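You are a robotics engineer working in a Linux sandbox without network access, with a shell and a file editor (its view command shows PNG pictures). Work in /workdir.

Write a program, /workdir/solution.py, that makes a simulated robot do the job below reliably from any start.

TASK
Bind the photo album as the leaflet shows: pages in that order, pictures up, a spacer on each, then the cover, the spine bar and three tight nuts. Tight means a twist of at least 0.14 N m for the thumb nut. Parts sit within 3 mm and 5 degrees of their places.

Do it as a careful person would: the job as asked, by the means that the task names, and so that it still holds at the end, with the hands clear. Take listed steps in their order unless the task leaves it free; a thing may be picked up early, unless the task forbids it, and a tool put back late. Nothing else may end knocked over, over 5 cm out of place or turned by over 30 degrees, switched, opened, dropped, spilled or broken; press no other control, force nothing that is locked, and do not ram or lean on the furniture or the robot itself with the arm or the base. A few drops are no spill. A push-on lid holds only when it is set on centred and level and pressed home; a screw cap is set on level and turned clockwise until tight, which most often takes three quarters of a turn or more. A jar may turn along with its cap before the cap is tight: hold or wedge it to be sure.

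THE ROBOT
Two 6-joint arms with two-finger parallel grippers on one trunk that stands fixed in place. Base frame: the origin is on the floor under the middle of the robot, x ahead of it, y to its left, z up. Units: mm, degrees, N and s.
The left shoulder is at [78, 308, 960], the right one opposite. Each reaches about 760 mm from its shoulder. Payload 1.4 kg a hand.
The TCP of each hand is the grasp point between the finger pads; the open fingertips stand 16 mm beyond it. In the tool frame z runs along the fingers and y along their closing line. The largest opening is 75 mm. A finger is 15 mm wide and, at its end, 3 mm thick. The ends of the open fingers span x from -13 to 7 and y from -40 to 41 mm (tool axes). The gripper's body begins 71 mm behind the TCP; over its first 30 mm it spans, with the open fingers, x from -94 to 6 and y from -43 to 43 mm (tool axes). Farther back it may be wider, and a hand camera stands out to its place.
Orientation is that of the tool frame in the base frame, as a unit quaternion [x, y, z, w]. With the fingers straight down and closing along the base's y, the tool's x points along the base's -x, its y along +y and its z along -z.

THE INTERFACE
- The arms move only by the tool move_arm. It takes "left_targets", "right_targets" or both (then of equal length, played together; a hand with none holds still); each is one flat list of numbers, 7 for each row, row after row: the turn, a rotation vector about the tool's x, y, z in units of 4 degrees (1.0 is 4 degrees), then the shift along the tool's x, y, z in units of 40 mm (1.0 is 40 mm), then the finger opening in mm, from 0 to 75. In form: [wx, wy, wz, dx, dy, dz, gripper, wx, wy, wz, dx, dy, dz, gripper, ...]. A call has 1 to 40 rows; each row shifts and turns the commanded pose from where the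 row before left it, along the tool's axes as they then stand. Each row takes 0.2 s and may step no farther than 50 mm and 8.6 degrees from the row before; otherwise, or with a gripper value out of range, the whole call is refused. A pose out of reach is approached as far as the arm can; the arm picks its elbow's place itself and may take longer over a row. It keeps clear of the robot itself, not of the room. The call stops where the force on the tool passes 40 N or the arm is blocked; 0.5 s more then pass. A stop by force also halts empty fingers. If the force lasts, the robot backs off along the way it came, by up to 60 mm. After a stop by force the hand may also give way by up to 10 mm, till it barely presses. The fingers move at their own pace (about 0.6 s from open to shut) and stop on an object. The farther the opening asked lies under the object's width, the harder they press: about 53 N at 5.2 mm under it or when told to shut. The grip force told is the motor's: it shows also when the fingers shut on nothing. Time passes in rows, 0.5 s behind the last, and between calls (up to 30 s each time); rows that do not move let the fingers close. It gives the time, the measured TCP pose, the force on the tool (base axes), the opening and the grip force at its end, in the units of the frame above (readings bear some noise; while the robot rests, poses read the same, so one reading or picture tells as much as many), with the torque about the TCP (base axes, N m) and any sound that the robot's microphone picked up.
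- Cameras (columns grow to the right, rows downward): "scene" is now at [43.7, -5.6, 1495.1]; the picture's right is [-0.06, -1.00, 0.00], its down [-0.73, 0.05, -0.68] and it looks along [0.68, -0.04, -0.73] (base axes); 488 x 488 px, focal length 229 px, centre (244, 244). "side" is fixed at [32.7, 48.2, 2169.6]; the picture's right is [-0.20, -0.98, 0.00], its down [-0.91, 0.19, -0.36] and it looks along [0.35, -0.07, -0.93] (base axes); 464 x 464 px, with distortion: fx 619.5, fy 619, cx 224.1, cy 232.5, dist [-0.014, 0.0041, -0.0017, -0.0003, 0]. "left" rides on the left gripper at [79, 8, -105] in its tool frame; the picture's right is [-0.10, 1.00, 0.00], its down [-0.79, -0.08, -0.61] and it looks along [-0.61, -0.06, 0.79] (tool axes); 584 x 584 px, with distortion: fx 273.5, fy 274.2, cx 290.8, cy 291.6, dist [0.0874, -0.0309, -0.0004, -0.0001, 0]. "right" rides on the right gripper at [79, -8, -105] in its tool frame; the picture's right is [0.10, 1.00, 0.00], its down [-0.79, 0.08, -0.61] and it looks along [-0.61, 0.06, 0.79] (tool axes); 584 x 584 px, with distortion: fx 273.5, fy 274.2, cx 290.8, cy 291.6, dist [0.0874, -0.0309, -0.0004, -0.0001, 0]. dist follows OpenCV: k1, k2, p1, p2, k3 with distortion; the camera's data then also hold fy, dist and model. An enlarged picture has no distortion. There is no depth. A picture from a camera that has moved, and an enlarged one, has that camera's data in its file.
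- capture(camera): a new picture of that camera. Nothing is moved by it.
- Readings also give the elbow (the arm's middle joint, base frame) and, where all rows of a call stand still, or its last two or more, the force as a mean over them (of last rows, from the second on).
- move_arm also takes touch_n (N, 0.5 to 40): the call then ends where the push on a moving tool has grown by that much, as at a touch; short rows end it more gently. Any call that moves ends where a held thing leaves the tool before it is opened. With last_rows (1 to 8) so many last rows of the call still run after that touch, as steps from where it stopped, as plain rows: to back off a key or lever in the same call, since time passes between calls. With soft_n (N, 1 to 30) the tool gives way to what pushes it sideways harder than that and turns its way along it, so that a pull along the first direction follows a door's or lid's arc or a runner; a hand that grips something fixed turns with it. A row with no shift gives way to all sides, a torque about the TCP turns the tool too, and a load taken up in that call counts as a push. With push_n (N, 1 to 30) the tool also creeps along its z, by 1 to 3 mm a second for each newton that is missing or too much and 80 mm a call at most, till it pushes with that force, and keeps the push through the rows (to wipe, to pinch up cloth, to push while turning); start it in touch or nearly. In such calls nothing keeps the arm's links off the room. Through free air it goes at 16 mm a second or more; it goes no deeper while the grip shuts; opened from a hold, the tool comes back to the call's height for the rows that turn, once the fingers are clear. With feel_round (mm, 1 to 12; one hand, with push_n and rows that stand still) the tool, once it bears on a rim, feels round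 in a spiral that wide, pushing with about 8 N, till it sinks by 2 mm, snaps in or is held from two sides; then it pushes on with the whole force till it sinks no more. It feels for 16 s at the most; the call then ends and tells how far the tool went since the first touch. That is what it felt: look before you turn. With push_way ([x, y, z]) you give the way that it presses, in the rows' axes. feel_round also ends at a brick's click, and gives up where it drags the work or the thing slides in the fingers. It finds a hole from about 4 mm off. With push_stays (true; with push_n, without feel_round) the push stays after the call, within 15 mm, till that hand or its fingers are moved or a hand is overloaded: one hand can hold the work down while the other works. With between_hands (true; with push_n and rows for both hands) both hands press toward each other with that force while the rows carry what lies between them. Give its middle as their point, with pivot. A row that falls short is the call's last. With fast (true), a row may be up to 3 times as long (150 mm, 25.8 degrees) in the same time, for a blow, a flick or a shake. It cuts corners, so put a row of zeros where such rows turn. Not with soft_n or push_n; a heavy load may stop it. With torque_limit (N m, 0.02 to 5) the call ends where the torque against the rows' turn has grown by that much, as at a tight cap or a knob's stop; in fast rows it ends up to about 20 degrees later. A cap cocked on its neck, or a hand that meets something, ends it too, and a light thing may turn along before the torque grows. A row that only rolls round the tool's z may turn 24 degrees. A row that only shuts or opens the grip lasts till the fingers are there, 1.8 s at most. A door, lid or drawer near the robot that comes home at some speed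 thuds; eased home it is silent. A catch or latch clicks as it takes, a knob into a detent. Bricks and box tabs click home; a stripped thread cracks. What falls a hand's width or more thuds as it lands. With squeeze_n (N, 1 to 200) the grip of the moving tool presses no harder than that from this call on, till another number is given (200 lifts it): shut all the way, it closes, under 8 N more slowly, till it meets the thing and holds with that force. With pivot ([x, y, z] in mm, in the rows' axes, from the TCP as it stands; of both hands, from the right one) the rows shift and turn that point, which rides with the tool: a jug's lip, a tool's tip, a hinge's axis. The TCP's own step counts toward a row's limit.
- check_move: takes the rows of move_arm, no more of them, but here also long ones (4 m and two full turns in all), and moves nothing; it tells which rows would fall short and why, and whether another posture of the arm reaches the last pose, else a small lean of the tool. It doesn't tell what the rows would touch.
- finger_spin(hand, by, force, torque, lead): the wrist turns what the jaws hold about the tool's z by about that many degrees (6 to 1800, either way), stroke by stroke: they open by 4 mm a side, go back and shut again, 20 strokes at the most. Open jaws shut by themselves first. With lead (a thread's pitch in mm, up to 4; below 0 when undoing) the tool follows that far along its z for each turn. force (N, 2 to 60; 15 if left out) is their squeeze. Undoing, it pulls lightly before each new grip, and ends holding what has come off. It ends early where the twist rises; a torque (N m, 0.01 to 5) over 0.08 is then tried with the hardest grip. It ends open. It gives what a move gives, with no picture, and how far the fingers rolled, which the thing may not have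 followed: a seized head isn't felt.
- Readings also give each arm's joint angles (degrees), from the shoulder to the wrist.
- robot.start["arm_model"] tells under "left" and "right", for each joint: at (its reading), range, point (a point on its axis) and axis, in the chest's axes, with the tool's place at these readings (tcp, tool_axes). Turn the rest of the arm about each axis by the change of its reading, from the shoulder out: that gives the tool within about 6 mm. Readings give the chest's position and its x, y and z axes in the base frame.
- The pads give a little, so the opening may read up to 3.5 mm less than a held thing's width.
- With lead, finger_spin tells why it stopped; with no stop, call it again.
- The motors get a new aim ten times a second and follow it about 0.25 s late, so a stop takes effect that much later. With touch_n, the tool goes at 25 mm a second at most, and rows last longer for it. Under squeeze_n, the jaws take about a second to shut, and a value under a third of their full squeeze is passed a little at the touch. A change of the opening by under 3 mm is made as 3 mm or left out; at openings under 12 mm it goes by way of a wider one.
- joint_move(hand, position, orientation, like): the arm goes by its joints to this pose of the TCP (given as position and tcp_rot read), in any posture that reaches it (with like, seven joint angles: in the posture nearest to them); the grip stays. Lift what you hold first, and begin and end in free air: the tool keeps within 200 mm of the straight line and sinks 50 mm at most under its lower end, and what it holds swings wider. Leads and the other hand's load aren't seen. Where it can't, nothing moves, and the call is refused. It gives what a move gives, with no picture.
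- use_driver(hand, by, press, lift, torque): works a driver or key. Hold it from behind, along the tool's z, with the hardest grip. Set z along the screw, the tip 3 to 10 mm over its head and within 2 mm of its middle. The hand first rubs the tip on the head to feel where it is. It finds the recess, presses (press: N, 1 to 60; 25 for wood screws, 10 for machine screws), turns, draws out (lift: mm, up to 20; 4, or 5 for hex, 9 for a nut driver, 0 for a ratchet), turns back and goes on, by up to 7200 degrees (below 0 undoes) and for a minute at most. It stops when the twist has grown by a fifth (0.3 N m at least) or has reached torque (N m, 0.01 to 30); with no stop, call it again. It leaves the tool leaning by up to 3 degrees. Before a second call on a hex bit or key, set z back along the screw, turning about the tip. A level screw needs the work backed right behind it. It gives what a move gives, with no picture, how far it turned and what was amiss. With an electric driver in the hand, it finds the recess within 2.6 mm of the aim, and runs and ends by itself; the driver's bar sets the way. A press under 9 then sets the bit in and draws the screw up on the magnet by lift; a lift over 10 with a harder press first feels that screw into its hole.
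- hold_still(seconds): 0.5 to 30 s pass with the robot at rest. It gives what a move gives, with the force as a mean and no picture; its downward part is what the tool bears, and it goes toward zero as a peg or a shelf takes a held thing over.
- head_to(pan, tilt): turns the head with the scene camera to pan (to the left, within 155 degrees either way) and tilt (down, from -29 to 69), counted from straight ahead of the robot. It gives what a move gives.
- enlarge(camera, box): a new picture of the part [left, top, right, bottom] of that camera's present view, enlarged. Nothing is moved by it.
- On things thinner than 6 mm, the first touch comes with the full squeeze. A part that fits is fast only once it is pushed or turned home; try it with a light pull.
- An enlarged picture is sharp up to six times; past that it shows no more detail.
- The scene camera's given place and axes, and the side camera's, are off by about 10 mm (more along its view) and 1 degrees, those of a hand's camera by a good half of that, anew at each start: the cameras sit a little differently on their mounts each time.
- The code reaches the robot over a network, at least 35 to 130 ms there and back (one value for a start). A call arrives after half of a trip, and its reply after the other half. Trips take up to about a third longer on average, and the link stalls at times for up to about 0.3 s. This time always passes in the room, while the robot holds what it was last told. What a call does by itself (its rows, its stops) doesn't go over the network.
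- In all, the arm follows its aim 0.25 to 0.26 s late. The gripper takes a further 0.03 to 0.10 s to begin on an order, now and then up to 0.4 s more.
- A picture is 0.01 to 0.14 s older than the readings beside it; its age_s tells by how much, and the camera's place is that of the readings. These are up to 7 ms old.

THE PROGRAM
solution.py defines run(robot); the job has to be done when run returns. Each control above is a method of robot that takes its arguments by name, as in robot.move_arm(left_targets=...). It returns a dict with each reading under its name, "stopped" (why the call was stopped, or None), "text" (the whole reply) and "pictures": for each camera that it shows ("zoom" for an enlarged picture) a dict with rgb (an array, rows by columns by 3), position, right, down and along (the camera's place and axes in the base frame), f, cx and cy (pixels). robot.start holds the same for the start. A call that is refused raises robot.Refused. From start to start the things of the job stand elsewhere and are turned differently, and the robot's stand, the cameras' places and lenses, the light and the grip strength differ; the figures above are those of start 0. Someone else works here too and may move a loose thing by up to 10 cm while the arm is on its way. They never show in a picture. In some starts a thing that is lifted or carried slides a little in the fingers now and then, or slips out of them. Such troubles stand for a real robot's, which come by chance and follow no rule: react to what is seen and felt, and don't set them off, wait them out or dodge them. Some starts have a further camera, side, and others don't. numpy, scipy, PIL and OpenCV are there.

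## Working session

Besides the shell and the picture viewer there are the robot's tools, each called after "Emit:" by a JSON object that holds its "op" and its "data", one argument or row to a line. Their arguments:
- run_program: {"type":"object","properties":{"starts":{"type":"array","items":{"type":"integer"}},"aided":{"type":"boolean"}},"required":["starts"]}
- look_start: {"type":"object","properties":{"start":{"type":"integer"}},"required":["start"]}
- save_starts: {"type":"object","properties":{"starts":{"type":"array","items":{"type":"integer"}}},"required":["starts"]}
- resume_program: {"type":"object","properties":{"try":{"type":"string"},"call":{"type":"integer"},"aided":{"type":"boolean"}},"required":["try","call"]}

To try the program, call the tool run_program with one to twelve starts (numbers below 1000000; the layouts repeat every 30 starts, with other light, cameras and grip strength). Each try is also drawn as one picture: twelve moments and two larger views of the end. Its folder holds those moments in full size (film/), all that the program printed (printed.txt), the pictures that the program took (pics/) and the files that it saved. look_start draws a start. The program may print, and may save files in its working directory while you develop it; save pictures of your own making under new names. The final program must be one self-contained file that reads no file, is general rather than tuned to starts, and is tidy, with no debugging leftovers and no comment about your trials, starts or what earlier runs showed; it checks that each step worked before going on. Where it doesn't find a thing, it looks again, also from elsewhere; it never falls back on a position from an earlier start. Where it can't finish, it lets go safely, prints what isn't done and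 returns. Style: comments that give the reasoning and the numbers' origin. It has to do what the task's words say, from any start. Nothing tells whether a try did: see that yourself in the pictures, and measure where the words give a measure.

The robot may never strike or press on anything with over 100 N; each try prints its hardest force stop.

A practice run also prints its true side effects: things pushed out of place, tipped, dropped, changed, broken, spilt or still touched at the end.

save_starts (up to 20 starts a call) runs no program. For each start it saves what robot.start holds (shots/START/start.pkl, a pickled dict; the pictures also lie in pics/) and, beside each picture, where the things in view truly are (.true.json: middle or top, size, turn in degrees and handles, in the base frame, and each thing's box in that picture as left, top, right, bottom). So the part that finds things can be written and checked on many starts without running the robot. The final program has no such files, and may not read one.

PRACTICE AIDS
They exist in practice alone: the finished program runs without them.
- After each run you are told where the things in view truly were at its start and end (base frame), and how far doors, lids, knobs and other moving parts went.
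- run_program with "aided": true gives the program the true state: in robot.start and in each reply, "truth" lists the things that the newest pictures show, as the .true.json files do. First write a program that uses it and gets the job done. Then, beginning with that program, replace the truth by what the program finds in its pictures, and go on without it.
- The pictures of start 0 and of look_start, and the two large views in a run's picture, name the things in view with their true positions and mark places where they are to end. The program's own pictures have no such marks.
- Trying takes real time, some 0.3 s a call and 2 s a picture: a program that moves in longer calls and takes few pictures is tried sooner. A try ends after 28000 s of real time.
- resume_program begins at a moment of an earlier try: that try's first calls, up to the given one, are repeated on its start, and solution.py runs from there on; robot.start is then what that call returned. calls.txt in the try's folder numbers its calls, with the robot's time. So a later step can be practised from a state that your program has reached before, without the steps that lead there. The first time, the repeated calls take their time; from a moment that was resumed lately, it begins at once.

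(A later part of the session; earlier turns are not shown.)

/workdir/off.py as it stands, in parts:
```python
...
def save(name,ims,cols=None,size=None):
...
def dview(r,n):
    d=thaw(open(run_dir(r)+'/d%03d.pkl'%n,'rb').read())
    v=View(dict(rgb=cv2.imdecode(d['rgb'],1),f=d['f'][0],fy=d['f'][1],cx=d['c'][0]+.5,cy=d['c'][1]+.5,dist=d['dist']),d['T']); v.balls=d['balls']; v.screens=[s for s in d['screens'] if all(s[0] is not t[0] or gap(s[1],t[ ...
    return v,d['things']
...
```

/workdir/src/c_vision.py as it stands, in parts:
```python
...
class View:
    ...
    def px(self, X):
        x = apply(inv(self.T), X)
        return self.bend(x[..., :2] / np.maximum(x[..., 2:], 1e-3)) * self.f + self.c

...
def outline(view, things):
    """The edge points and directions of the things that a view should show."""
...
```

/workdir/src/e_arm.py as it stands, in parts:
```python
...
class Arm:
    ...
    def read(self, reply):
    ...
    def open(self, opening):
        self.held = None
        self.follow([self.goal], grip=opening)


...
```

```bash
cd /workdir; cat src/i_nuts.py src/dev.py src/x2.py build.py
```

```text
# ---------------------------------------------------------------- the nuts
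# No hand can stand upright over the posts, so it leans and goes round the nut, stroke by stroke.

def nut_grip(lean, roll=0, pad=(-1, 0, 12)):
    """The hand's pose on a nut, with the point `pad` between the fingers in the middle of its head."""
    return shift(z=10) @ leaning(lean) @ turn(z=roll) @ inv(shift(*pad))


# At this lean the fingers' far edge is upright and clears the other nuts; their tips stay 4 mm over the bar.
SCREWING = nut_grip(40, pad=(-0.5, 0, 13))
# With the camera on top, the fingertips reach under the album's fore-edge; a roll spares the wrist.
CARRYING = [SCREWING, nut_grip(20), nut_grip(0), nut_grip(0, 180), nut_grip(20, 180), nut_grip(30, 180),
            *(nut_grip(lean, roll, (3, 0, 14)) for lean in (30, 37) for roll in (180, 165, 195, 150, 210))]
ASTRIDE = 30.0      # the opening that leaves 5 mm on either side of a nut
PITCH = 1.0         # a nut meets the thread 4 mm under the post's tip and is home six turns later
TWIST = 0.2         # N m; 0.14 are asked for, and the rest allows for the joints' friction


class Reach(NamedTuple):
    """A way for a hand to a nut that stands on a level face."""
    merit: float
    arm: Arm = None
    grip: np.ndarray = None
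    angle: float = 0.0               # the hand's heading
    approach: np.ndarray = None      # from the nut to where the hand begins its straight way
    posture: np.ndarray = None       # the joint angles there


def best_reach(bench, arms, nut, place, grips):
    """The plainest way to a nut at a place that keeps within the arm's limits and off other things."""
    best = Reach(-99.0)
    rooms = {arm: bench.surroundings(arm, but=[nut]) for arm in arms}
    for grip, arm in itertools.product(grips, arms):
        hands = {angle: shift(*place) @ turn(z=angle) @ grip for angle in range(-165, 181, 15)}
        postures = {angle: arm.posture(hand) for angle, hand in hands.items()}
        for angle, q in sorted(postures.items(), key=lambda item: -arm.ease(item[1])):
            for approach in (45 * UP, rot((0, 0, angle)) @ (-45, 0, 10)):
                if min(arm.ease(q), AMPLE) <= best.merit:
                    break
                path = arm.trace([shift(*approach * s) @ hands[angle] for s in (0, 0.2, 0.45, 0.7, 1)], q)
                merit = path and min(AMPLE, *(min(arm.ease(q), 2 * rooms[arm](q, ASTRIDE) + 5) for q in path))
                if path and merit > best.merit:
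                    best = Reach(merit, arm, grip, angle, approach, path[-1])
        if best.merit >= AMPLE:
            break
    return best


def by_the_jig(nut):
    x, y, _ = nut.T[:3, 3]
    return -175 < x < 60 and abs(y) < 135


def see_nut(bench, arm, nut, spread, loose=False):
    """Measures a nut at the fingers in an enlarged picture."""
    if bench.locate([bench.look(arm, nut.middle, margin=25 if loose else 18)], [nut], spread, rounds=2, loose=loose) < 0.4:
        raise Trouble('a nut is not where it should be')


def pick_nut(bench, nut, reach):
    arm = reach.arm
    arm.grip = ASTRIDE
    bench.travel(arm, reach.posture)
    if by_the_jig(nut):
        bench.fix(arm, bench.look(arm, JIG.skin()))
    # The nut's heading means nothing, so it is counted as the hand's.
    nut.T = shift(*nut.T[:3, 3]) @ turn(z=reach.angle)
    see_nut(bench, arm, nut, doubt((0.3, 0.3, 0.01), (4, 4, 2)), loose=True)
    grasp(arm, nut, reach.grip, reach.approach, 20)
    bench.locate([bench.look(arm, nut.middle, margin=18)], [nut], doubt((1, 1, 0.01), 3), rounds=2)
    arm.take(nut)
    arm.line(shift(z=4) @ arm.hand, shift(*reach.approach) @ arm.hand, step=8)
    log('nut lifted', arm.opening, inv(nut.in_hand)[:3, 3])  # dev


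def relay(bench, nut, takers):
    """Puts a nut down where each of these arms can take it with the grip for screwing."""
    reach = best_reach(bench, bench.arms, nut, nut.T[:3, 3], CARRYING)
    if reach.merit < -3:
        raise Trouble('a nut is out of reach')
    others = np.array([other.middle for other in bench.loose_nuts if other is not nut]).reshape(-1, 3)
    places = [np.array([x, y, TABLE]) for x in range(-290, -189, 25) for y in range(-125, 176, 25)]
    middle = apply(reach.arm.base, (330, 0, 0))[:2]      # both arms reach best straight before the robot
    best, goal = Reach(-99.0), None
    for place in sorted(places, key=lambda place: np.linalg.norm(place[:2] - middle)):
        if best.merit < AMPLE and (np.linalg.norm(others - place, axis=1) > 55).all():
            down = best_reach(bench, [reach.arm], nut, place, [reach.grip])
            merit = min(down.merit + 4 * (reach.grip is not SCREWING), AMPLE)
            for arm in takers:
                merit = merit if merit <= best.merit else min(merit, best_reach(bench, [arm], nut, place, [SCREWING]).merit)
            if merit > best.merit:
                best, goal = down._replace(merit=merit), place
    log('relay', nut.T[:3, 3], reach.arm.side, round(reach.merit, 1), reach.angle, [reach.grip is g for g in CARRYING].index(True), reach.approach, '->', goal, round(best.merit, 1), best.angle)  # dev
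    if best.merit < -3:
        raise Trouble('there is no place to put a nut down')
    pick_nut(bench, nut, reach)
    arm, down = reach.arm, shift(*goal) @ turn(z=best.angle) @ inv(nut.in_hand)
    bench.travel(arm, shift(*best.approach) @ down)
    # The aim lies 2 mm deep, which on this soft arm is no more than a touch.
    arm.line(shift(z=5) @ down, shift(z=-2) @ down, step=6)
    arm.open(ASTRIDE)
    nut.T = shift(*goal)
    arm.line(shift(*best.approach) @ arm.hand, step=8)
    bench.park(arm)
    if bench.locate([bench.look(points=nut.middle, margin=30)], [nut], doubt(0.01, (3, 3, 0.1)), rounds=2) < 0.35:
        raise Trouble('a nut is not where it was put')


def clear_nuts(bench):
    """Finds the nuts, and moves those that stand by the jig out of the way of the hand and the pages."""
    seek_nuts(bench)
    for nut in filter(by_the_jig, bench.loose_nuts):
        relay(bench, nut, bench.arms)


def fetch_nut(bench, arm):
    """Picks up the loose nut that an arm reaches best; one that it reaches badly is first brought nearer."""
    reach, nut = max(((best_reach(bench, [arm], nut, nut.T[:3, 3], [SCREWING]), nut) for nut in bench.loose_nuts),
                     key=lambda item: item[0].merit)
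    log('fetch nut', arm.side, nut.T[:3, 3], round(reach.merit, 1), reach.angle)  # dev
    if reach.merit < 5:
        relay(bench, nut, [arm])
        reach = best_reach(bench, [arm], nut, nut.T[:3, 3], [SCREWING])
    pick_nut(bench, nut, reach)


def best_sweep(bench, post, nut):
    """The arm that can turn a nut on this post farthest, with its first and last heading."""
    sweeps = []
    for arm in bench.arms:
        room = bench.surroundings(arm, but=[nut])

        def fits(angle):
            low, high = (arm.posture(shift(*post + z * UP) @ turn(z=angle) @ SCREWING) for z in (bench.height, TIP + 10))
            return min(arm.ease(low), arm.ease(high)) > 5 and room(low, ASTRIDE) > 0

        for good, angles in itertools.groupby(range(130, -131, -5), fits):
            sweeps += [(arm, list(angles))] if good else []
    log('sweeps', [(a.side, s[0], s[-1]) for a, s in sweeps])  # dev
    arm, angles = max(sweeps, key=lambda sweep: len(sweep[1]), default=(None, []))
    if len(angles) < 6:
        raise Trouble('no arm reaches over a post')
    spare = max(angles[0] - angles[-1] - 140, 0) / 2
    return arm, angles[0] - spare, angles[-1] + spare


def fix_on_posts(bench, arm):
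    """Tells the hand's place by the posts' ends; from half way through a sweep its camera sees all three."""
    view = bench.look(arm, np.vstack([POSTS + 35 * UP, POSTS + 60 * UP]), margin=15)
    if not bench.fix(arm, view, slack=doubt(0.15, 1.5)):
        raise Trouble(f'the {arm.side} camera does not make out the posts')


def put_on(bench, arm, post, angle):
    """Sets the held nut on a post, where it sinks by 4 mm before the threads meet."""
    nut = arm.held

    def over(height, ahead=0.0, twist=0.0):
        return shift(*post + (TIP + height) * UP) @ turn(z=angle) @ shift(x=ahead) @ turn(z=twist) @ inv(nut.in_hand)

    def measure_nut(loose=False):
        fix_on_posts(bench, arm)
        see_nut(bench, arm, nut, doubt((1, 1, 0.01), 1.5), loose)
        log('  nut at', rot((0, 0, -angle)) @ (nut.T[:3, 3] - post), rotvec(rot((0, 0, -angle)) @ nut.T[:3, :3]))  # dev

    bench.travel(arm, over(22))
    measure_nut(loose=True)
    # The fingers centre the nut crosswise; what is in doubt is its place along the camera's view.
    for ahead in (0, 0, 1, -1, 2, -2):
        for height in (12, 7):
            arm.rebase()
            arm.line(over(height, ahead), step=20)
        measure_nut()
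        for height in (2.5, -5):
            arm.rebase()
            arm.line(over(height, ahead), step=20)
        log('peck', ahead, rot((0, 0, -angle)) @ (nut.T[:3, 3] - post), arm.force)  # dev
        # A twist back and forth under a light push lets the nut slide down the chamfer.
        arm.line(over(-7, ahead, 7), over(-8, ahead), step=20)
        measure_nut()
        if nut.T[2, 3] < TIP - 2.5 and np.linalg.norm(nut.T[:2, 3] - post[:2]) < 2.5:
            return
        arm.line(shift(z=14) @ arm.hand, step=7)
    raise Trouble('a nut does not go on its post')


def come_to(bench, arm, nut, angle):
    """Brings the open fingers down round a nut that is on its post."""
    arm.grip, nut.T = ASTRIDE, shift(*nut.T[:3, 3]) @ turn(z=angle)
    bench.travel(arm, shift(z=30) @ nut.T @ SCREWING)
    fix_on_posts(bench, arm)
    see_nut(bench, arm, nut, doubt(0.01, (1, 1, 2)))
    arm.line(nut.T @ SCREWING, step=8)


def go_round(arm, base, angle, **options):
    """Carries the hand to a heading, round the upright axis of a nut whose base is at this point."""
    grip = inv(arm.held.in_hand) if arm.held else SCREWING
    start = heading(arm.hand @ inv(grip))
    angles = np.linspace(start, angle, int(abs(angle - start) / 7.8) + 2)[1:]
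    return arm.line(*(shift(*base) @ turn(z=a) @ grip for a in angles), step=40, spin=7.9, **options)


def take_hold(bench, arm, nut, angle, look):
    """Swings the open fingers back to a heading and grips the nut on its post anew."""
    go_round(arm, nut.T[:3, 3], angle)
    nut.T = shift(*nut.T[:3, 3]) @ turn(z=angle)
    for attempt in range(3):
        if look or attempt:
            see_nut(bench, arm, nut, doubt(0.01, (1, 1, 1.5)))
        arm.home_in(nut.T @ SCREWING, within=1.0, tries=2)
        log('  hold', offset(nut.T @ SCREWING, arm.hand)[3:])  # dev
        # The pads slip at about 0.007 N m for each newton: gently while the nut should run free, then firmly.
        arm.shut(20 if nut.turns < 5.2 else 45 if nut.turns < 7 else 200)
        if arm.grips(nut):
            return arm.take(nut)
        log('  MISGRIP', arm.opening)  # dev
        arm.open(ASTRIDE)
    raise Trouble('a nut cannot be gripped on its post')


def screw_down(bench, arm, nut, first, last):
    """Turns a nut clockwise, stroke by stroke, until it has twice withstood the twist and is seen to be home."""
    stops = 0
    for stroke in range(int(10 * 360 / (first - last))):
        if not arm.held:
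            take_hold(bench, arm, nut, first, look=stroke % 4 == 1)
        base, begin = nut.T[:3, 3].copy(), heading(nut.T)
        # The hand bears down a little, so that the thread takes and the album isn't lifted.
        stops = stops + 1 if go_round(arm, base - 2 * UP, last, torque_limit=TWIST) else 0
        turns = (begin - heading(nut.T)) / 360
        nut.turns += turns
        log('stroke', stroke, 'stops', stops, 'turned', round(turns * 360), round(nut.turns, 2), base, arm.force, arm.torque, arm.opening, arm.reply[arm.side + '_grip_force'])  # dev
        arm.open(ASTRIDE)
        nut.T = shift(*base - turns * PITCH * UP)
        if stops >= 2:
            go_round(arm, nut.T[:3, 3], (first + last) / 2)
            fix_on_posts(bench, arm)
            see_nut(bench, arm, nut, doubt(0.01, 1.5))
            log('  nut at', nut.T[:3, 3])  # dev
            if nut.T[2, 3] < bench.height + 0.5:
                return
    raise Trouble('a nut does not get tight')


def fasten(bench, k, again):
    """Screws a nut tight on the post with the number k; one that is there already is tightened."""
    post, nut = POSTS[k], bench.mounted.get(k)
    arm, first, last = best_sweep(bench, post, nut)
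    middle = (first + last) / 2
    log('fasten', k, arm.side, first, last)  # dev
    if nut and again:
        nut.T = shift(*post + (bench.height + max(5 - nut.turns * PITCH, -1)) * UP)
        if bench.locate([bench.look(points=nut.middle, margin=30)], [nut], doubt(0.01, (1, 1, 2)), rounds=2) < SEEN:
            del bench.mounted[k]
    if k in bench.mounted:
        come_to(bench, arm, nut, middle)
    else:
        bench.marks[k] = Part('post', POST_END, shift(*post + bench.height * UP))
        if again or not bench.loose_nuts:
            seek_nuts(bench)
        fetch_nut(bench, arm)
        put_on(bench, arm, post, middle)
        nut = bench.mounted[k] = arm.held
    bench.marks.pop(k, None)
    screw_down(bench, arm, nut, first, last)
    # A tight nut has pressed the stack together by about 1 mm.
    bench.marks[k], nut.T = nut, shift(*post + (bench.height - 1) * UP)
    arm.line(shift(z=30) @ arm.hand, step=8)
    bench.park(arm)

import builtins, pickle, io, time, traceback, base64, os
np.set_printoptions(precision=2, suppress=True, linewidth=200)
_SEEN = {}; _LOG = open("log.txt", "w"); _N = [0]; _CALLS = [0]; _DUMP = [1]; _T0 = time.time()
def log(*a):
    builtins.print(*a, file=_LOG, flush=True)
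def dump(tag, view, things=()):
    _N[0] += 1
    log('    #', _N[0], tag)
    if _DUMP[0]:
        d = dict(rgb=cv2.imencode('.jpg', view.rgb, [cv2.IMWRITE_JPEG_QUALITY, 97, cv2.IMWRITE_JPEG_SAMPLING_FACTOR, cv2.IMWRITE_JPEG_SAMPLING_FACTOR_444])[1], f=view.f, c=view.c, dist=view.dist, T=view.T, balls=view.balls, screens=view.screens, things=list(things), tag=tag)
        open('d%03d.pkl' % _N[0], 'wb').write(freeze(d))
class Proxy:
    def __init__(s, robot): s.r = robot; s.start = robot.start; s.Refused = robot.Refused
    def __getattr__(s, name):
        def call(**kw):
            _CALLS[0] += 1
            s.last = getattr(s.r, name)(**kw)
            odd = [l for l in s.last.get('text', '').splitlines() if not l.startswith(('clock', 'left_', 'right_', 'chest', 'head ', 'truth', 'Picture'))]
            odd = [l for l in odd if not any(w in l for w in ('times;', 'taken', 'joints allow'))]
            odd = [l for l in odd if _SEEN.setdefault(l[:12], [0]).append(0) or len(_SEEN[l[:12]]) < 4 or 'ound' in l or 'thud' in l or 'click' in l]
            if odd: log('TEXT', _CALLS[0], name, [l[:200] for l in odd])
            return s.last
        return call
def freeze(obj):
    names = {id(v): k for k, v in globals().items() if isinstance(v, (Shape, type)) and getattr(v, '__module__', None) == Shape.__module__}
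    class P(pickle.Pickler):
        def persistent_id(s, o):
            if isinstance(o, Proxy): return 'robot'
            if isinstance(o, Camera): return 'camera ' + o.name
            return names.get(id(o))
    b = io.BytesIO(); P(b).dump(obj); return b.getvalue()
def thaw(data, robot=None):
    class U(pickle.Unpickler):
        def persistent_load(s, k):
            if k == 'robot': return robot
            if k.startswith('camera '): return None
            return globals()[k]
    return U(io.BytesIO(data)).load()
def checkpoint(tag, *state):
    log('CHECKPOINT', tag, 'call', _CALLS[0], 'real', round(time.time() - _T0))
    b = state[0]
    for a in b.arms: a.reply = {k: v for k, v in a.reply.items() if k not in ('pictures', 'truth')}
    lenses = {n: (c.lens.f, c.lens.c, c.lens.dist, c.lens.size) for n, c in b.cameras.items()}
    open('cp_%s.pkl' % tag, 'wb').write(freeze((_CALLS[0], lenses, state)))
def restore(robot):
    _CALLS[0], lenses, state = thaw(base64.b64decode(RESUME), robot)
    b = state[0]
    for n, (f, c, dist, size) in lenses.items():
        cam = Camera.__new__(Camera); cam.robot, cam.name = robot, n
        cam.lens = View(dict(rgb=np.zeros((size, size, 3), np.uint8), f=f[0], fy=f[1], cx=c[0] + .5, cy=c[1] + .5, dist=dist), np.eye(4))
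        b.cameras[n] = cam
    return state
_run = run
def run(robot):
    robot = Proxy(robot)
    try:
        _run(robot); log('DONE', 'call', _CALLS[0], 'real', round(time.time() - _T0))
    except Exception:
        log('CRASH', traceback.format_exc()); builtins.print('CRASH')
#!/usr/bin/env python
"""build.py [x_main.py [checkpoint.pkl]] -> solution.py ; build.py final"""
import sys, glob, base64, re
src = ''.join(open(f).read() for f in sorted(glob.glob('/workdir/src/[a-j]_*.py')))
a = sys.argv[1:]
if a[:1] == ['final']:
    src = ''.join(l for l in src.splitlines(True) if not l.rstrip().endswith('# dev')).rstrip() + '\n'
else:
    src += open('/workdir/src/dev.py').read()
    if len(a) > 1: src += 'RESUME = %r\n' % base64.b64encode(open(a[1], 'rb').read())
    src += open('/workdir/src/' + a[0]).read()
compile(src, 'solution.py', 'exec')
open('/workdir/solution.py', 'w').write(src)
```

```bash
cd /workdir; ls runs | tail -30; ./lg 034_start83 | grep -n "TROUBLE\|Trouble\|=== NUT\|relay\|fetch nut\|NUTS\|locate nut" | tail -50 | cut -c1-220
```

```text
030_start45
031_start38
032_start6
033_start30
033_start31
033_start33
033_start35
033_start36
033_start37
033_start39
033_start43
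033_start47
033_start49
033_start53
033_start58
034_start60
034_start63
034_start64
034_start68
034_start69
034_start71
034_start75
034_start76
034_start77
034_start80
034_start83
034_start88
035_start77
036_start77
037_start77
570:  locate nut [0.72] [-0.42  0.44  0.    1.72  0.19  0.6 ] [0.56 0.59 0.01 0.13 0.99 0.29] #266
573:  locate nut [0.79] [-0.18 -0.1   0.    0.08 -0.09 -0.02] [0.58 0.55 0.01 0.72 0.42 0.26] #268
576:  locate nut [0.8] [-0.16 -0.09  0.    0.06 -0.05 -0.01] [0.57 0.54 0.01 0.71 0.43 0.25] #270
580:  locate nut [0.81] [ 0.14  0.24 -0.    0.06 -0.04  0.06] [0.57 0.54 0.01 0.71 0.42 0.25] #272
583:  locate nut [0.75] [-0.    0.   -0.   -0.06  0.59  0.03] [0.01 0.01 0.01 0.51 0.43 0.22] #273
592:  locate nut [0.76] [-0.    0.   -0.    0.2   0.19 -0.1 ] [0.01 0.01 0.01 0.51 0.42 0.22] #274
601:  locate nut [0.76] [-0.    0.   -0.    0.17  0.09 -0.23] [0.01 0.01 0.01 0.5  0.43 0.22] #275
610:  locate nut [0.76] [-0.    0.   -0.    0.47 -0.21  0.07] [0.01 0.01 0.01 0.52 0.44 0.22] #276
620:  locate nut [0.79] [-0.    0.   -0.   -0.02  0.42  0.07] [0.01 0.01 0.01 0.51 0.43 0.21] #277
625:  locate nut [0.71] [-0.    0.   -0.   -0.94 -0.86  0.46] [0.01 0.01 0.01 0.7  0.43 0.25] #279
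628:=== NUT 2 clock 1592.6 call 997
631:fetch nut left [-289.02  231.11  -40.  ] -99.0 0.0
632:relay [-289.02  231.11  -40.  ] left 8.0 105 4 [ 0.  0. 45.] -> [-190.  -50.  -40.] 8.0 60
633:  locate nut [0.54] [-0.01  0.01  0.   -2.28  1.01  0.53] [0.29 0.29 0.01 0.09 0.21 1.12] #280
636:  locate nut [0.61] [-0.12  0.   -0.    1.74 -0.4   0.94] [0.82 0.81 0.01 0.1  0.22 0.85] #281
638:  locate nut [0.51] [-0.    0.    0.    1.67  1.26  0.  ] [0.01 0.01 0.01 0.23 0.21 0.1 ] #282
639:  locate nut [0.] [0. 0. 0. 0. 0. 0.] [0.3  0.3  0.01 4.   4.   2.  ] #283
640:TROUBLE Traceback (most recent call last):
653:    raise Trouble('a nut is not where it should be')
654:<run_path>.Trouble: a nut is not where it should be
661:  locate nut [0.58] [-0.   -0.   -0.   -3.54  3.18 -0.  ] [0.01 0.01 0.01 0.21 0.16 0.1 ] #286
662:NUTS [array([  0., -58.,  40.]), array([ 0.,  0., 40.]), array([-117.54,  -44.82,  -40.  ])]
663:fetch nut left [-117.54  -44.82  -40.  ] -14.2 -15
664:relay [-117.54  -44.82  -40.  ] left -0.7 -15 14 [-43.47  11.65  10.  ] -> [-215.  175.  -40.] 6.4 -75
667:  locate nut [0.36] [-0.08  0.04 -0.   -5.32  4.67  5.23] [1.   0.98 0.04 0.67 0.71 2.65] #288
668:TROUBLE Traceback (most recent call last):
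675:    relay(bench, nut, [arm])
677:  File "solution.py", line 1596, in relay
684:    raise Trouble('a nut is not where it should be')
685:<run_path>.Trouble: a nut is not where it should be
692:  locate nut [0.59] [-0.    0.   -0.   -4.4   3.6  -0.01] [0.01 0.01 0.01 0.22 0.16 0.1 ] #291
693:NUTS [array([  0., -58.,  40.]), array([ 0.,  0., 40.]), array([-118.4 ,  -44.4 ,  -40.01])]
694:fetch nut left [-118.4   -44.4   -40.01] -14.3 -15
695:relay [-118.4   -44.4   -40.01] left 0.7 -15 14 [-43.47  11.65  10.  ] -> [-215.  175.  -40.] 6.4 -75
697:  locate nut [0.31] [ 0.   -0.   -0.   -2.84  2.   -0.06] [0.3  0.29 0.01 0.46 0.53 1.69] #293
698:TROUBLE Traceback (most recent call last):
705:    relay(bench, nut, [arm])
707:  File "solution.py", line 1596, in relay
714:    raise Trouble('a nut is not where it should be')
715:<run_path>.Trouble: a nut is not where it should be
722:  locate nut [0.58] [-0.    0.   -0.   -5.91  3.74 -0.01] [0.01 0.01 0.01 0.22 0.16 0.1 ] #296
723:NUTS [array([  0., -58.,  40.]), array([ 0.,  0., 40.]), array([-117.91,  -44.26,  -40.01])]
724:fetch nut left [-117.91  -44.26  -40.01] -14.3 -15
725:relay [-117.91  -44.26  -40.01] left 0.1 -15 14 [-43.47  11.65  10.  ] -> [-215.  175.  -40.] 6.4 -75
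727:  locate nut [0.28] [ 0.01  0.01 -0.   -3.87  1.92 -0.02] [0.3  0.3  0.01 0.44 0.5  1.7 ] #298
728:TROUBLE Traceback (most recent call last):
735:    relay(bench, nut, [arm])
737:  File "solution.py", line 1596, in relay
744:    raise Trouble('a nut is not where it should be')
745:<run_path>.Trouble: a nut is not where it should be
```

```bash
cd /workdir; cat off.py; cat sh.py; cat lg; cat t3.py | head -40
```

```text
import json, sys, pickle, itertools, time, numpy as np, cv2
from scipy.spatial.transform import Rotation
from scipy.optimize import least_squares
from scipy import ndimage
from typing import NamedTuple
from PIL import Image, ImageDraw
import os
log=print
def dump(*a,**k): pass
for _f in sorted(os.listdir('/workdir/src')):
    if _f[1]=='_' and _f[0] in 'abcdefghij': exec(compile(open('/workdir/src/'+_f).read(),_f,'exec'))
np.set_printoptions(precision=2, suppress=True, linewidth=200)
TABLE_TOP=ROOM
def campose(p): return pose(Rotation.from_matrix(np.c_[p['right'], p['down'], p['along']]).as_matrix(), p['position'])
def load(f,W=np.eye(4)):
    p=json.load(open(f+'.json')); p['rgb']=np.array(Image.open(f+'.png').convert('RGB')); return View(p,W@campose(p))
def recview(d,W=np.eye(4)):
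    return View(dict(rgb=d['rgb'],f=d['f'],fy=d['fy'],cx=d['c'][0],cy=d['c'][1],dist=d['dist']),W@d['T'])
def draw(view,things,s=2,box=None,col=(0,255,0),gain=1.):
    im=cv2.resize(np.clip(view.rgb*gain,0,255).astype(np.uint8),None,fx=s,fy=s,interpolation=cv2.INTER_CUBIC)
    if things:
        P,D=outline(view,things)
        for u in (view.px(P)+.5)*s-.5: cv2.circle(im,(int(round(u[0]*16)),int(round(u[1]*16))),12,col,-1,cv2.LINE_AA,4)
    if box: im=im[box[1]*s:box[3]*s,box[0]*s:box[2]*s]
    return im
def save(name,ims,cols=None,size=None):
    if not isinstance(ims,list): ims=[ims]
    if size: ims=[cv2.resize(i,None,fx=size/max(i.shape[:2]),fy=size/max(i.shape[:2]),interpolation=cv2.INTER_AREA) for i in ims]
    cols=cols or len(ims); h=max(i.shape[0] for i in ims); w=max(i.shape[1] for i in ims)
    W=np.zeros((h*-(-len(ims)//cols),w*cols,3),np.uint8)
    for k,i in enumerate(ims):
        if i.ndim==2: i=np.dstack([i]*3)
        W[k//cols*h:k//cols*h+i.shape[0],k%cols*w:k%cols*w+i.shape[1]]=i
    Image.fromarray(W).save('/workdir/v/'+name+'.png')
_s=open('/workdir/src/dev.py').read()
import io,base64,glob
exec(_s[_s.index('class Proxy'):_s.index('def checkpoint')])
def run_dir(r): return sorted(glob.glob('/workdir/runs/%s*'%r))[0]
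def dview(r,n):
    d=thaw(open(run_dir(r)+'/d%03d.pkl'%n,'rb').read())
    v=View(dict(rgb=cv2.imdecode(d['rgb'],1),f=d['f'][0],fy=d['f'][1],cx=d['c'][0]+.5,cy=d['c'][1]+.5,dist=d['dist']),d['T']); v.balls=d['balls']; v.screens=[s for s in d['screens'] if all(s[0] is not t[0] or gap(s[1],t[1])[0]>12 for t in d['things'])]
    return v,d['things']
def state(r,tag): return thaw(open(run_dir(r)+'/cp_%s.pkl'%tag,'rb').read())[2]
def culprit(bench,arm,q,but=()):
    B=arm.balls(q,27); out=[]
    for p in (*bench.fixtures.values(),*bench.parts):
        if p is arm.held or p in but: continue
        for sp in p.shape.boxes:
            P=apply(inv(p.T),B[:,:3]); o=np.maximum(sp[:,0]-P,P-sp[:,1]); d=np.linalg.norm(np.maximum(o,0),axis=1)+np.minimum(o.max(1),0)-B[:,3]
            out.append((round(d.min(),1),p.name,int(d.argmin())-len(B),B[d.argmin()].round()))
    return sorted(out,key=lambda t:t[0])[:3]
"""sh.py RUN size cols n1 n2 ... : overlays of dumped views -> v/m.png ; negative n = without overlay"""
exec(open('/workdir/off.py').read())
ims=[]
for n in map(int,sys.argv[4:]):
    v,th=dview(sys.argv[1],abs(n)); im=draw(v,th if n>0 else [],2,gain=min(2.2,215/np.percentile(v.rgb,99)))
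    cv2.putText(im,str(abs(n)),(8,40),0,1.3,(255,255,0),3); ims.append(im)
save('m',ims,int(sys.argv[3]),int(sys.argv[2]))
#!/bin/bash
# lg [run-prefix] : log without dump lines
d=$(ls -d /workdir/runs/$1* | tail -1); echo $d; awk '/^    # /{printf " #%s",$2; next}{printf "\n%s",$0}END{print ""}' $d/log.txt
exec(open('/workdir/off.py').read())
def loadb(r,tag='p0'):
    bench,order=state(r,tag); return bench
```

```bash
cd /workdir; rm -f v/m.png; python sh.py 034_start83 420 3 282 283 284 286 287 288; ./lg 034_start83 | sed -n 628,668p | cut -c1-200; grep -n -i "moved\|someone\|shift" runs/034_start83/*.txt | head
```

```text
=== NUT 2 clock 1592.6 call 997
sweeps [('left', 65, -110), ('right', 85, 5)]
fasten 2 left 47.5 -92.5
fetch nut left [-289.02  231.11  -40.  ] -99.0 0.0
relay [-289.02  231.11  -40.  ] left 8.0 105 4 [ 0.  0. 45.] -> [-190.  -50.  -40.] 8.0 60
  locate nut [0.54] [-0.01  0.01  0.   -2.28  1.01  0.53] [0.29 0.29 0.01 0.09 0.21 1.12] #280
at grasp [-0.22 -0.05  0.31  0.47 -0.65 -0.05] [-0.9  0.1 -0.3]
shut 18.9 15.8 [-0.27 -0.12  0.29  2.19 -1.69 -0.6 ] [-1.2 -0.7  0.2]
  locate nut [0.61] [-0.12  0.   -0.    1.74 -0.4   0.94] [0.82 0.81 0.01 0.1  0.22 0.85] #281
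nut lifted 18.9 [-4.9  -0.03 20.09]
  locate nut [0.51] [-0.    0.    0.    1.67  1.26  0.  ] [0.01 0.01 0.01 0.23 0.21 0.1 ] #282
  locate nut [0.] [0. 0. 0. 0. 0. 0.] [0.3  0.3  0.01 4.   4.   2.  ] #283
TROUBLE Traceback (most recent call last):
  File "solution.py", line 1824, in persist
    return step(attempt > 0)
  File "solution.py", line 1762, in fasten
    fetch_nut(bench, arm)
    ~~~~~~~~~^^^^^^^^^^^^
  File "solution.py", line 1624, in fetch_nut
    pick_nut(bench, nut, reach)
    ~~~~~~~~^^^^^^^^^^^^^^^^^^^
  File "solution.py", line 1568, in pick_nut
    see_nut(bench, arm, nut, doubt((0.3, 0.3, 0.01), (4, 4, 2)), loose=True)
    ~~~~~~~^^^^^^^^^^^^^^^^^^^^^^^^^^^^^^^^^^^^^^^^^^^^^^^^^^^^^^^^^^^^^^^^^
  File "solution.py", line 1557, in see_nut
    raise Trouble('a nut is not where it should be')
<run_path>.Trouble: a nut is not where it should be
 #284
sweeps [('left', 65, -110), ('right', 85, 5)]
fasten 2 left 47.5 -92.5
nuts []
  fix left 0.39 [ 0.01  0.02 -0.01 -0.04 -0.03 -0.18] [0.18 0.17 0.16 0.75 0.69 0.62] #285
nuts [(array([-114.,  -48.]), np.float64(0.5))]
  locate nut [0.58] [-0.   -0.   -0.   -3.54  3.18 -0.  ] [0.01 0.01 0.01 0.21 0.16 0.1 ] #286
NUTS [array([  0., -58.,  40.]), array([ 0.,  0., 40.]), array([-117.54,  -44.82,  -40.  ])]
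fetch nut left [-117.54  -44.82  -40.  ] -14.2 -15
relay [-117.54  -44.82  -40.  ] left -0.7 -15 14 [-43.47  11.65  10.  ] -> [-215.  175.  -40.] 6.4 -75
  fix left 0.0 [-0. -0.  0.  0.  0.  0.] [0.24 0.24 0.22 0.94 0.99 1.09] #287
  FARTHER 0.25774535031387547 0.363135687252106
  locate nut [0.36] [-0.08  0.04 -0.   -5.32  4.67  5.23] [1.   0.98 0.04 0.67 0.71 2.65] #288
TROUBLE Traceback (most recent call last):
```

View /workdir/v/m.png

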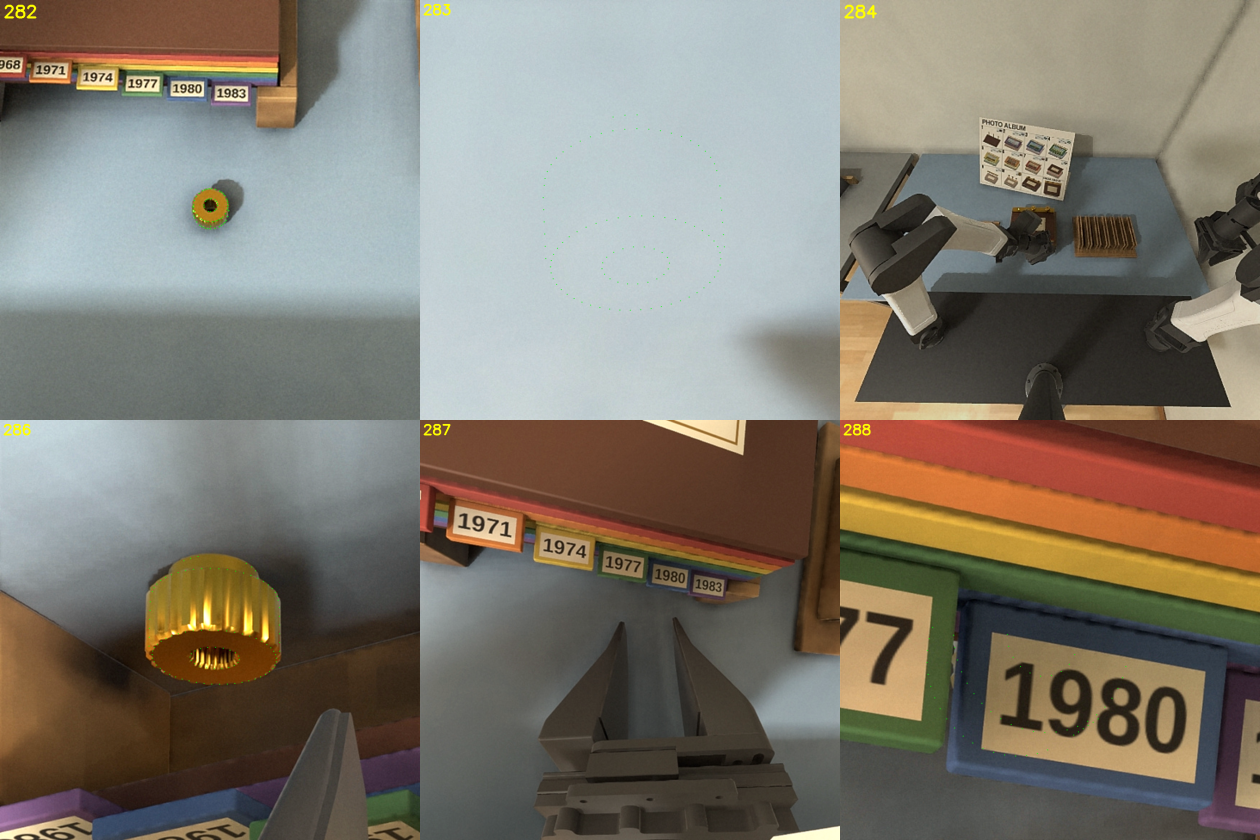

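```bash
cd /workdir; ./lg 034_start69 | awk '/=== PART 12/{f=1} f' | grep -v "^  File\|^    [a-z~^]\|   in " | head -70 | cut -c1-210
```

```text
=== PART 12 cover clock 674.3 call 506
way cover [-35.   77.    2.5] -156 [2. 0. 0.] 8.0
  locate cover [0.77] [ 0.16  0.12  0.04 -0.51  0.13 -1.87] [0.58 0.57 0.11 3.49 0.47 2.21] #203
  locate cover [0.77] [ 0.03  0.03  0.   -0.03  0.05 -0.14] [0.35 0.4  0.1  0.99 0.43 0.95] #204
at grasp [-0.14 -0.1  -0.21  0.55 -0.67  0.7 ] [-8.8 -1.5 -1.2]
shut 4.3 50.1 [-0.08 -0.17  0.11  2.26 -0.5   0.82] [-2.1 -0.4  0.6]
lifted 4.3 [6.  1.6 3.5]
  locate cover [0.85] [-0.3   0.28 -0.94  1.7  -5.24 -4.4 ] [0.11 0.17 0.14 1.12 0.15 0.93] #205
  locate cover [0.77] [-0.32  0.23  0.05 -2.   -0.19 -0.26] [0.31 0.32 0.42 1.21 0.65 0.33] #206
at grasp [ 0.11 -0.09 -0.04  0.32  0.26 -0.3 ] [-3.5  0.5  0.5]
shut 4.3 49.8 [-0.08 -0.02 -0.04  0.33  0.26 -0.17] [-2.1  0.3  0.4]
  fix left 0.46 [ 0.03 -0.   -0.01  0.06 -0.08  0.39] [0.14 0.15 0.12 0.45 0.31 0.33] #207
  locate cover [0.8  0.63] [ 0.22 -0.1   0.42 -2.28  0.73 -0.5 ] [0.21 0.08 0.13 0.2  0.13 0.1 ] #208 #209
high holes [-2.5   1.96 75.25 -2.89  1.96 77.41 -3.28  1.95 79.58] F [-2.3 -1.   1.1] q [ -2.  58. 111. -75.  22.  91.] open 4.3
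  fix left 0.5 [ 0.04  0.02  0.   -0.37  0.1  -0.35] [0.12 0.13 0.11 0.38 0.26 0.26] #210
  locate cover [0.78 0.64] [-0.04 -0.07 -0.01  0.67  0.01  0.06] [0.19 0.08 0.12 0.18 0.12 0.1 ] #211 #212
hover holes [ 0.97 -0.18 59.57  1.05 -0.18 61.59  1.13 -0.18 63.61] F [-1.1  0.4  0.6] q [ -2.  61. 108. -76.  21.  91.] open 4.3
  fix left 0.55 [ 0.05 -0.03 -0.03 -0.26  0.13  0.21] [0.12 0.1  0.1  0.38 0.23 0.2 ] #213
  locate cover [0.35 0.71] [-0.07  0.68 -0.05  4.75  0.79 -4.99] [0.24 0.1  0.14 0.19 0.13 0.13] #214 #215
seen holes [ 3.8   0.61 34.7   3.93  0.61 36.82  4.06  0.61 38.94] F [-1.2  0.6  0.1] q [ -2.  65. 107. -79.  22.  91.] open 4.3
  fix left 0.51 [ 0.04 -0.03 -0.05 -0.23  0.17 -0.04] [0.13 0.13 0.11 0.41 0.28 0.27] #216
  locate cover [0.31 0.69] [-0.11 -0.04 -0.07  0.13  0.07 -0.37] [0.2  0.1  0.12 0.18 0.12 0.12] #217 #218
hover holes [-0.62  0.61 57.56 -0.74  0.62 59.32 -0.86  0.63 61.09] F [-0.9  0.8  1.2] q [ -2.  61. 111. -79.  22.  91.] open 4.3
  fix left 0.52 [-0.03 -0.02 -0.03 -0.2  -0.28 -0.16] [0.13 0.12 0.11 0.43 0.26 0.23] #219
  locate cover [0.28 0.68] [ 0.02 -0.29  0.04 -0.28 -0.07  0.29] [0.25 0.11 0.14 0.19 0.11 0.13] #220 #221
seen holes [-0.29 -0.18 43.77 -0.36 -0.19 45.98 -0.42 -0.2  48.19] F [-0.1  0.2 -0.3] q [ -2.  63. 109. -80.  22.  90.] open 4.3
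  fix left 0.51 [-0.01  0.02  0.03  0.36 -0.   -0.18] [0.13 0.13 0.11 0.4  0.27 0.28] #222
  locate cover [0.32 0.69] [-0.    0.15 -0.03 -0.06  0.34 -0.33] [0.2  0.1  0.12 0.18 0.12 0.12] #223 #224
hover holes [-0.18  0.09 55.6  -0.13  0.08 57.77 -0.08  0.08 59.94] F [-1.7 -0.8  0.4] q [ -2.  60. 111. -77.  22.  90.] open 4.3
  fix left 0.58 [-0.02 -0.02  0.01  0.42  0.23 -0.19] [0.13 0.12 0.11 0.41 0.26 0.23] #225
  locate cover [0.37 0.68] [-0.11 -0.29  0.01 -0.04  0.07 -0.46] [0.25 0.11 0.14 0.19 0.11 0.13] #226 #227
seen holes [ 0.49 -0.1  42.83  0.29 -0.1  44.78  0.08 -0.09 46.73] F [1.5 0.5 0.6] q [ -1.  64. 109. -81.  22.  91.] open 4.3
low 34 holes [ 1.24  0.61 42.1   1.22  0.61 44.04  1.21  0.61 45.98] F [-4.4  0.6  5.8] q [ -2.  64. 109. -80.  22.  91.] open 4.3
  locate cover [0.68] [-0.34 -0.24 -0.06  0.23  0.02 -6.32] [0.34 0.77 0.14 0.35 0.19 1.52] #228
placed cover [-5.97 -6.32 -6.66]
CHECKPOINT p13 call 604 real 1286
=== PART 13 spine bar clock 781.2 call 604
way spine bar [  0. -24.  14.] [  0. -42.   0.] [ 0.  0. -0.] 8.0
  locate spine bar [0.66] [ 0.01 -0.37 -0.19  2.49  0.31 -1.18] [0.5  0.16 0.08 0.24 0.53 0.33] #229
  locate spine bar [0.66] [ 0.   -0.05 -0.01  0.11 -0.02 -0.08] [0.38 0.15 0.08 0.32 0.08 0.26] #230
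at grasp [ 0.04  0.1   0.02 -0.71  0.13  0.46] [1.  0.8 0.8]
shut 21.7 11.5 [ 0.07  0.05  0.15 -0.87  0.23 -0.75] [-1.5 -1.  -0.2]
lifted 21.7 [-2.5 -2.7 -2.8]
  fix left 0.12 [-0.    0.    0.01 -0.16  0.    0.02] [0.17 0.16 0.15 0.37 0.78 0.76] #231
  locate spine bar [0.54 0.63] [-0.13  0.25  0.12  0.26  1.34  0.02] [0.11 0.75 0.09 0.16 0.17 0.11] #232 #233
high holes [-5.29  5.66 74.14 -5.05  5.67 73.23 -4.81  5.67 72.32] F [-5.3  1.  -3. ] q [ 15.  54.  55.  59.  49. -65.] open 21.7
  fix left 0.13 [ 0.01 -0.01 -0.01 -0.    0.33 -0.17] [0.17 0.16 0.16 0.39 0.44 0.67] #234
  locate spine bar [0.54 0.64] [-0.04 -0.05  0.05  0.12  0.47  0.29] [0.11 0.37 0.09 0.1  0.18 0.11] #235 #236
hover holes [-1.28  0.72 58.54 -1.18  0.72 58.39 -1.08  0.73 58.23] F [-1.1  0.1 -0.5] q [ 15.  55.  57.  55.  48. -65.] open 21.7
  fix left 0.09 [-0.01  0.01  0.02  0.04 -0.36  0.23] [0.17 0.16 0.16 0.32 0.46 0.65] #237
  locate spine bar [0.42 0.68] [ 0.28 -0.03  0.58  0.52 -0.75  0.18] [0.12 0.67 0.12 0.15 0.2  0.11] #238 #239
seen holes [ 0.32 -0.54 55.68  0.88 -0.5  57.85  1.45 -0.46 60.02] F [-4.3  1.2  2.9] q [ 14.  54.  59.  52.  46. -65.] open 21.7
  fix left 0.16 [ 0.01  0.02 -0.06 -0.33  0.21 -0.2 ] [0.17 0.16 0.14 0.28 0.42 0.66] #240
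  locate spine bar [0.56 0.67] [-0.09 -0.1  -0.58 -0.58  0.16 -0.21] [0.11 0.37 0.09 0.1  0.18 0.1 ] #241 #242
hover holes [-0.89 -0.27 60.12 -1.66 -0.27 60.07 -2.43 -0.26 60.01] F [ 0.4 -1.  -0.9] q [ 15.  55.  56.  56.  48. -66.] open 21.7
  fix left 0.11 [-0.01  0.02  0.02 -0.05 -0.52  0.33] [0.17 0.16 0.16 0.3  0.46 0.65] #243
  locate spine bar [0.54 0.73] [-0.36 -0.05  0.03  0.2  -0.33  0.26] [0.12 0.66 0.1  0.14 0.17 0.1 ] #244 #245
seen holes [ 0.48 -0.82 55.61  0.45 -0.78 57.75  0.42 -0.74 59.89] F [3.6 0.4 2.1] q [ 14.  54.  59.  53.  46. -65.] open 21.7
  fix left 0.13 [ 0.01 -0.   -0.01 -0.09  0.2  -0.14] [0.17 0.16 0.16 0.4  0.45 0.67] #246
  locate spine bar [0.49 0.7 ] [ 0.23  0.02  0.04 -0.07  0.76  0.05] [0.12 0.37 0.1  0.1  0.18 0.1 ] #247 #248
hover holes [-0.06  0.66 58.52 -0.05  0.66 58.21 -0.04  0.66 57.9 ] F [ 2.  -0.2  0.2] q [ 15.  55.  56.  56.  48. -65.] open 21.7
  fix left 0.1 [-0.    0.    0.    0.17 -0.14  0.08] [0.17 0.16 0.16 0.42 0.45 0.66] #249
  locate spine bar [0.49 0.69] [-0.31  0.19 -0.01  0.15 -0.22  0.12] [0.14 0.69 0.11 0.15 0.18 0.11] #250 #251
seen holes [ 0.75 -0.16 56.4   0.45 -0.14 57.97  0.15 -0.11 59.55] F [ 2.7 -0.4  3. ] q [ 15.  54.  59.  53.  47. -65.] open 21.7
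TROUBLE Traceback (most recent call last):
<run_path>.Trouble: the spine bar does not go on the posts
 #252
  fix left 0.1 [-0.   -0.02 -0.01  0.39 -0.02  0.01] [0.17 0.16 0.16 0.32 0.77 0.76] #253
  locate spine bar [0.54 0.67] [ 0.41  0.44 -0.15 -0.1   0.83 -0.4 ] [0.11 0.8  0.09 0.16 0.17 0.11] #254 #255
high holes [-2.56  3.77 75.92 -2.59  3.78 75.09 -2.63  3.78 74.26] F [-4.5  1.7 -1.5] q [ 15.  54.  55.  59.  49. -65.] open 21.7
```

```bash
cd /workdir; rm -f v/m.png; cat > t.py <<'E'
exec(open('/workdir/off.py').read())
ims=[]
for n in (211,214,215,228):
    v,th=dview('034_start69',n); im=cv2.resize(np.clip(v.rgb*min(2.2,215/np.percentile(v.rgb,99)),0,255).astype(np.uint8),(800,800),interpolation=cv2.INTER_CUBIC)
    P,D=outline(v,th)
    for u in (v.px(P)+.5)*800/v.size-.5: cv2.circle(im,(int(u[0]),int(u[1])),1,(0,255,0),-1)
    ims.append(im)
save('m',ims,2,640)
E
python t.py
```

```text
(no output)
```

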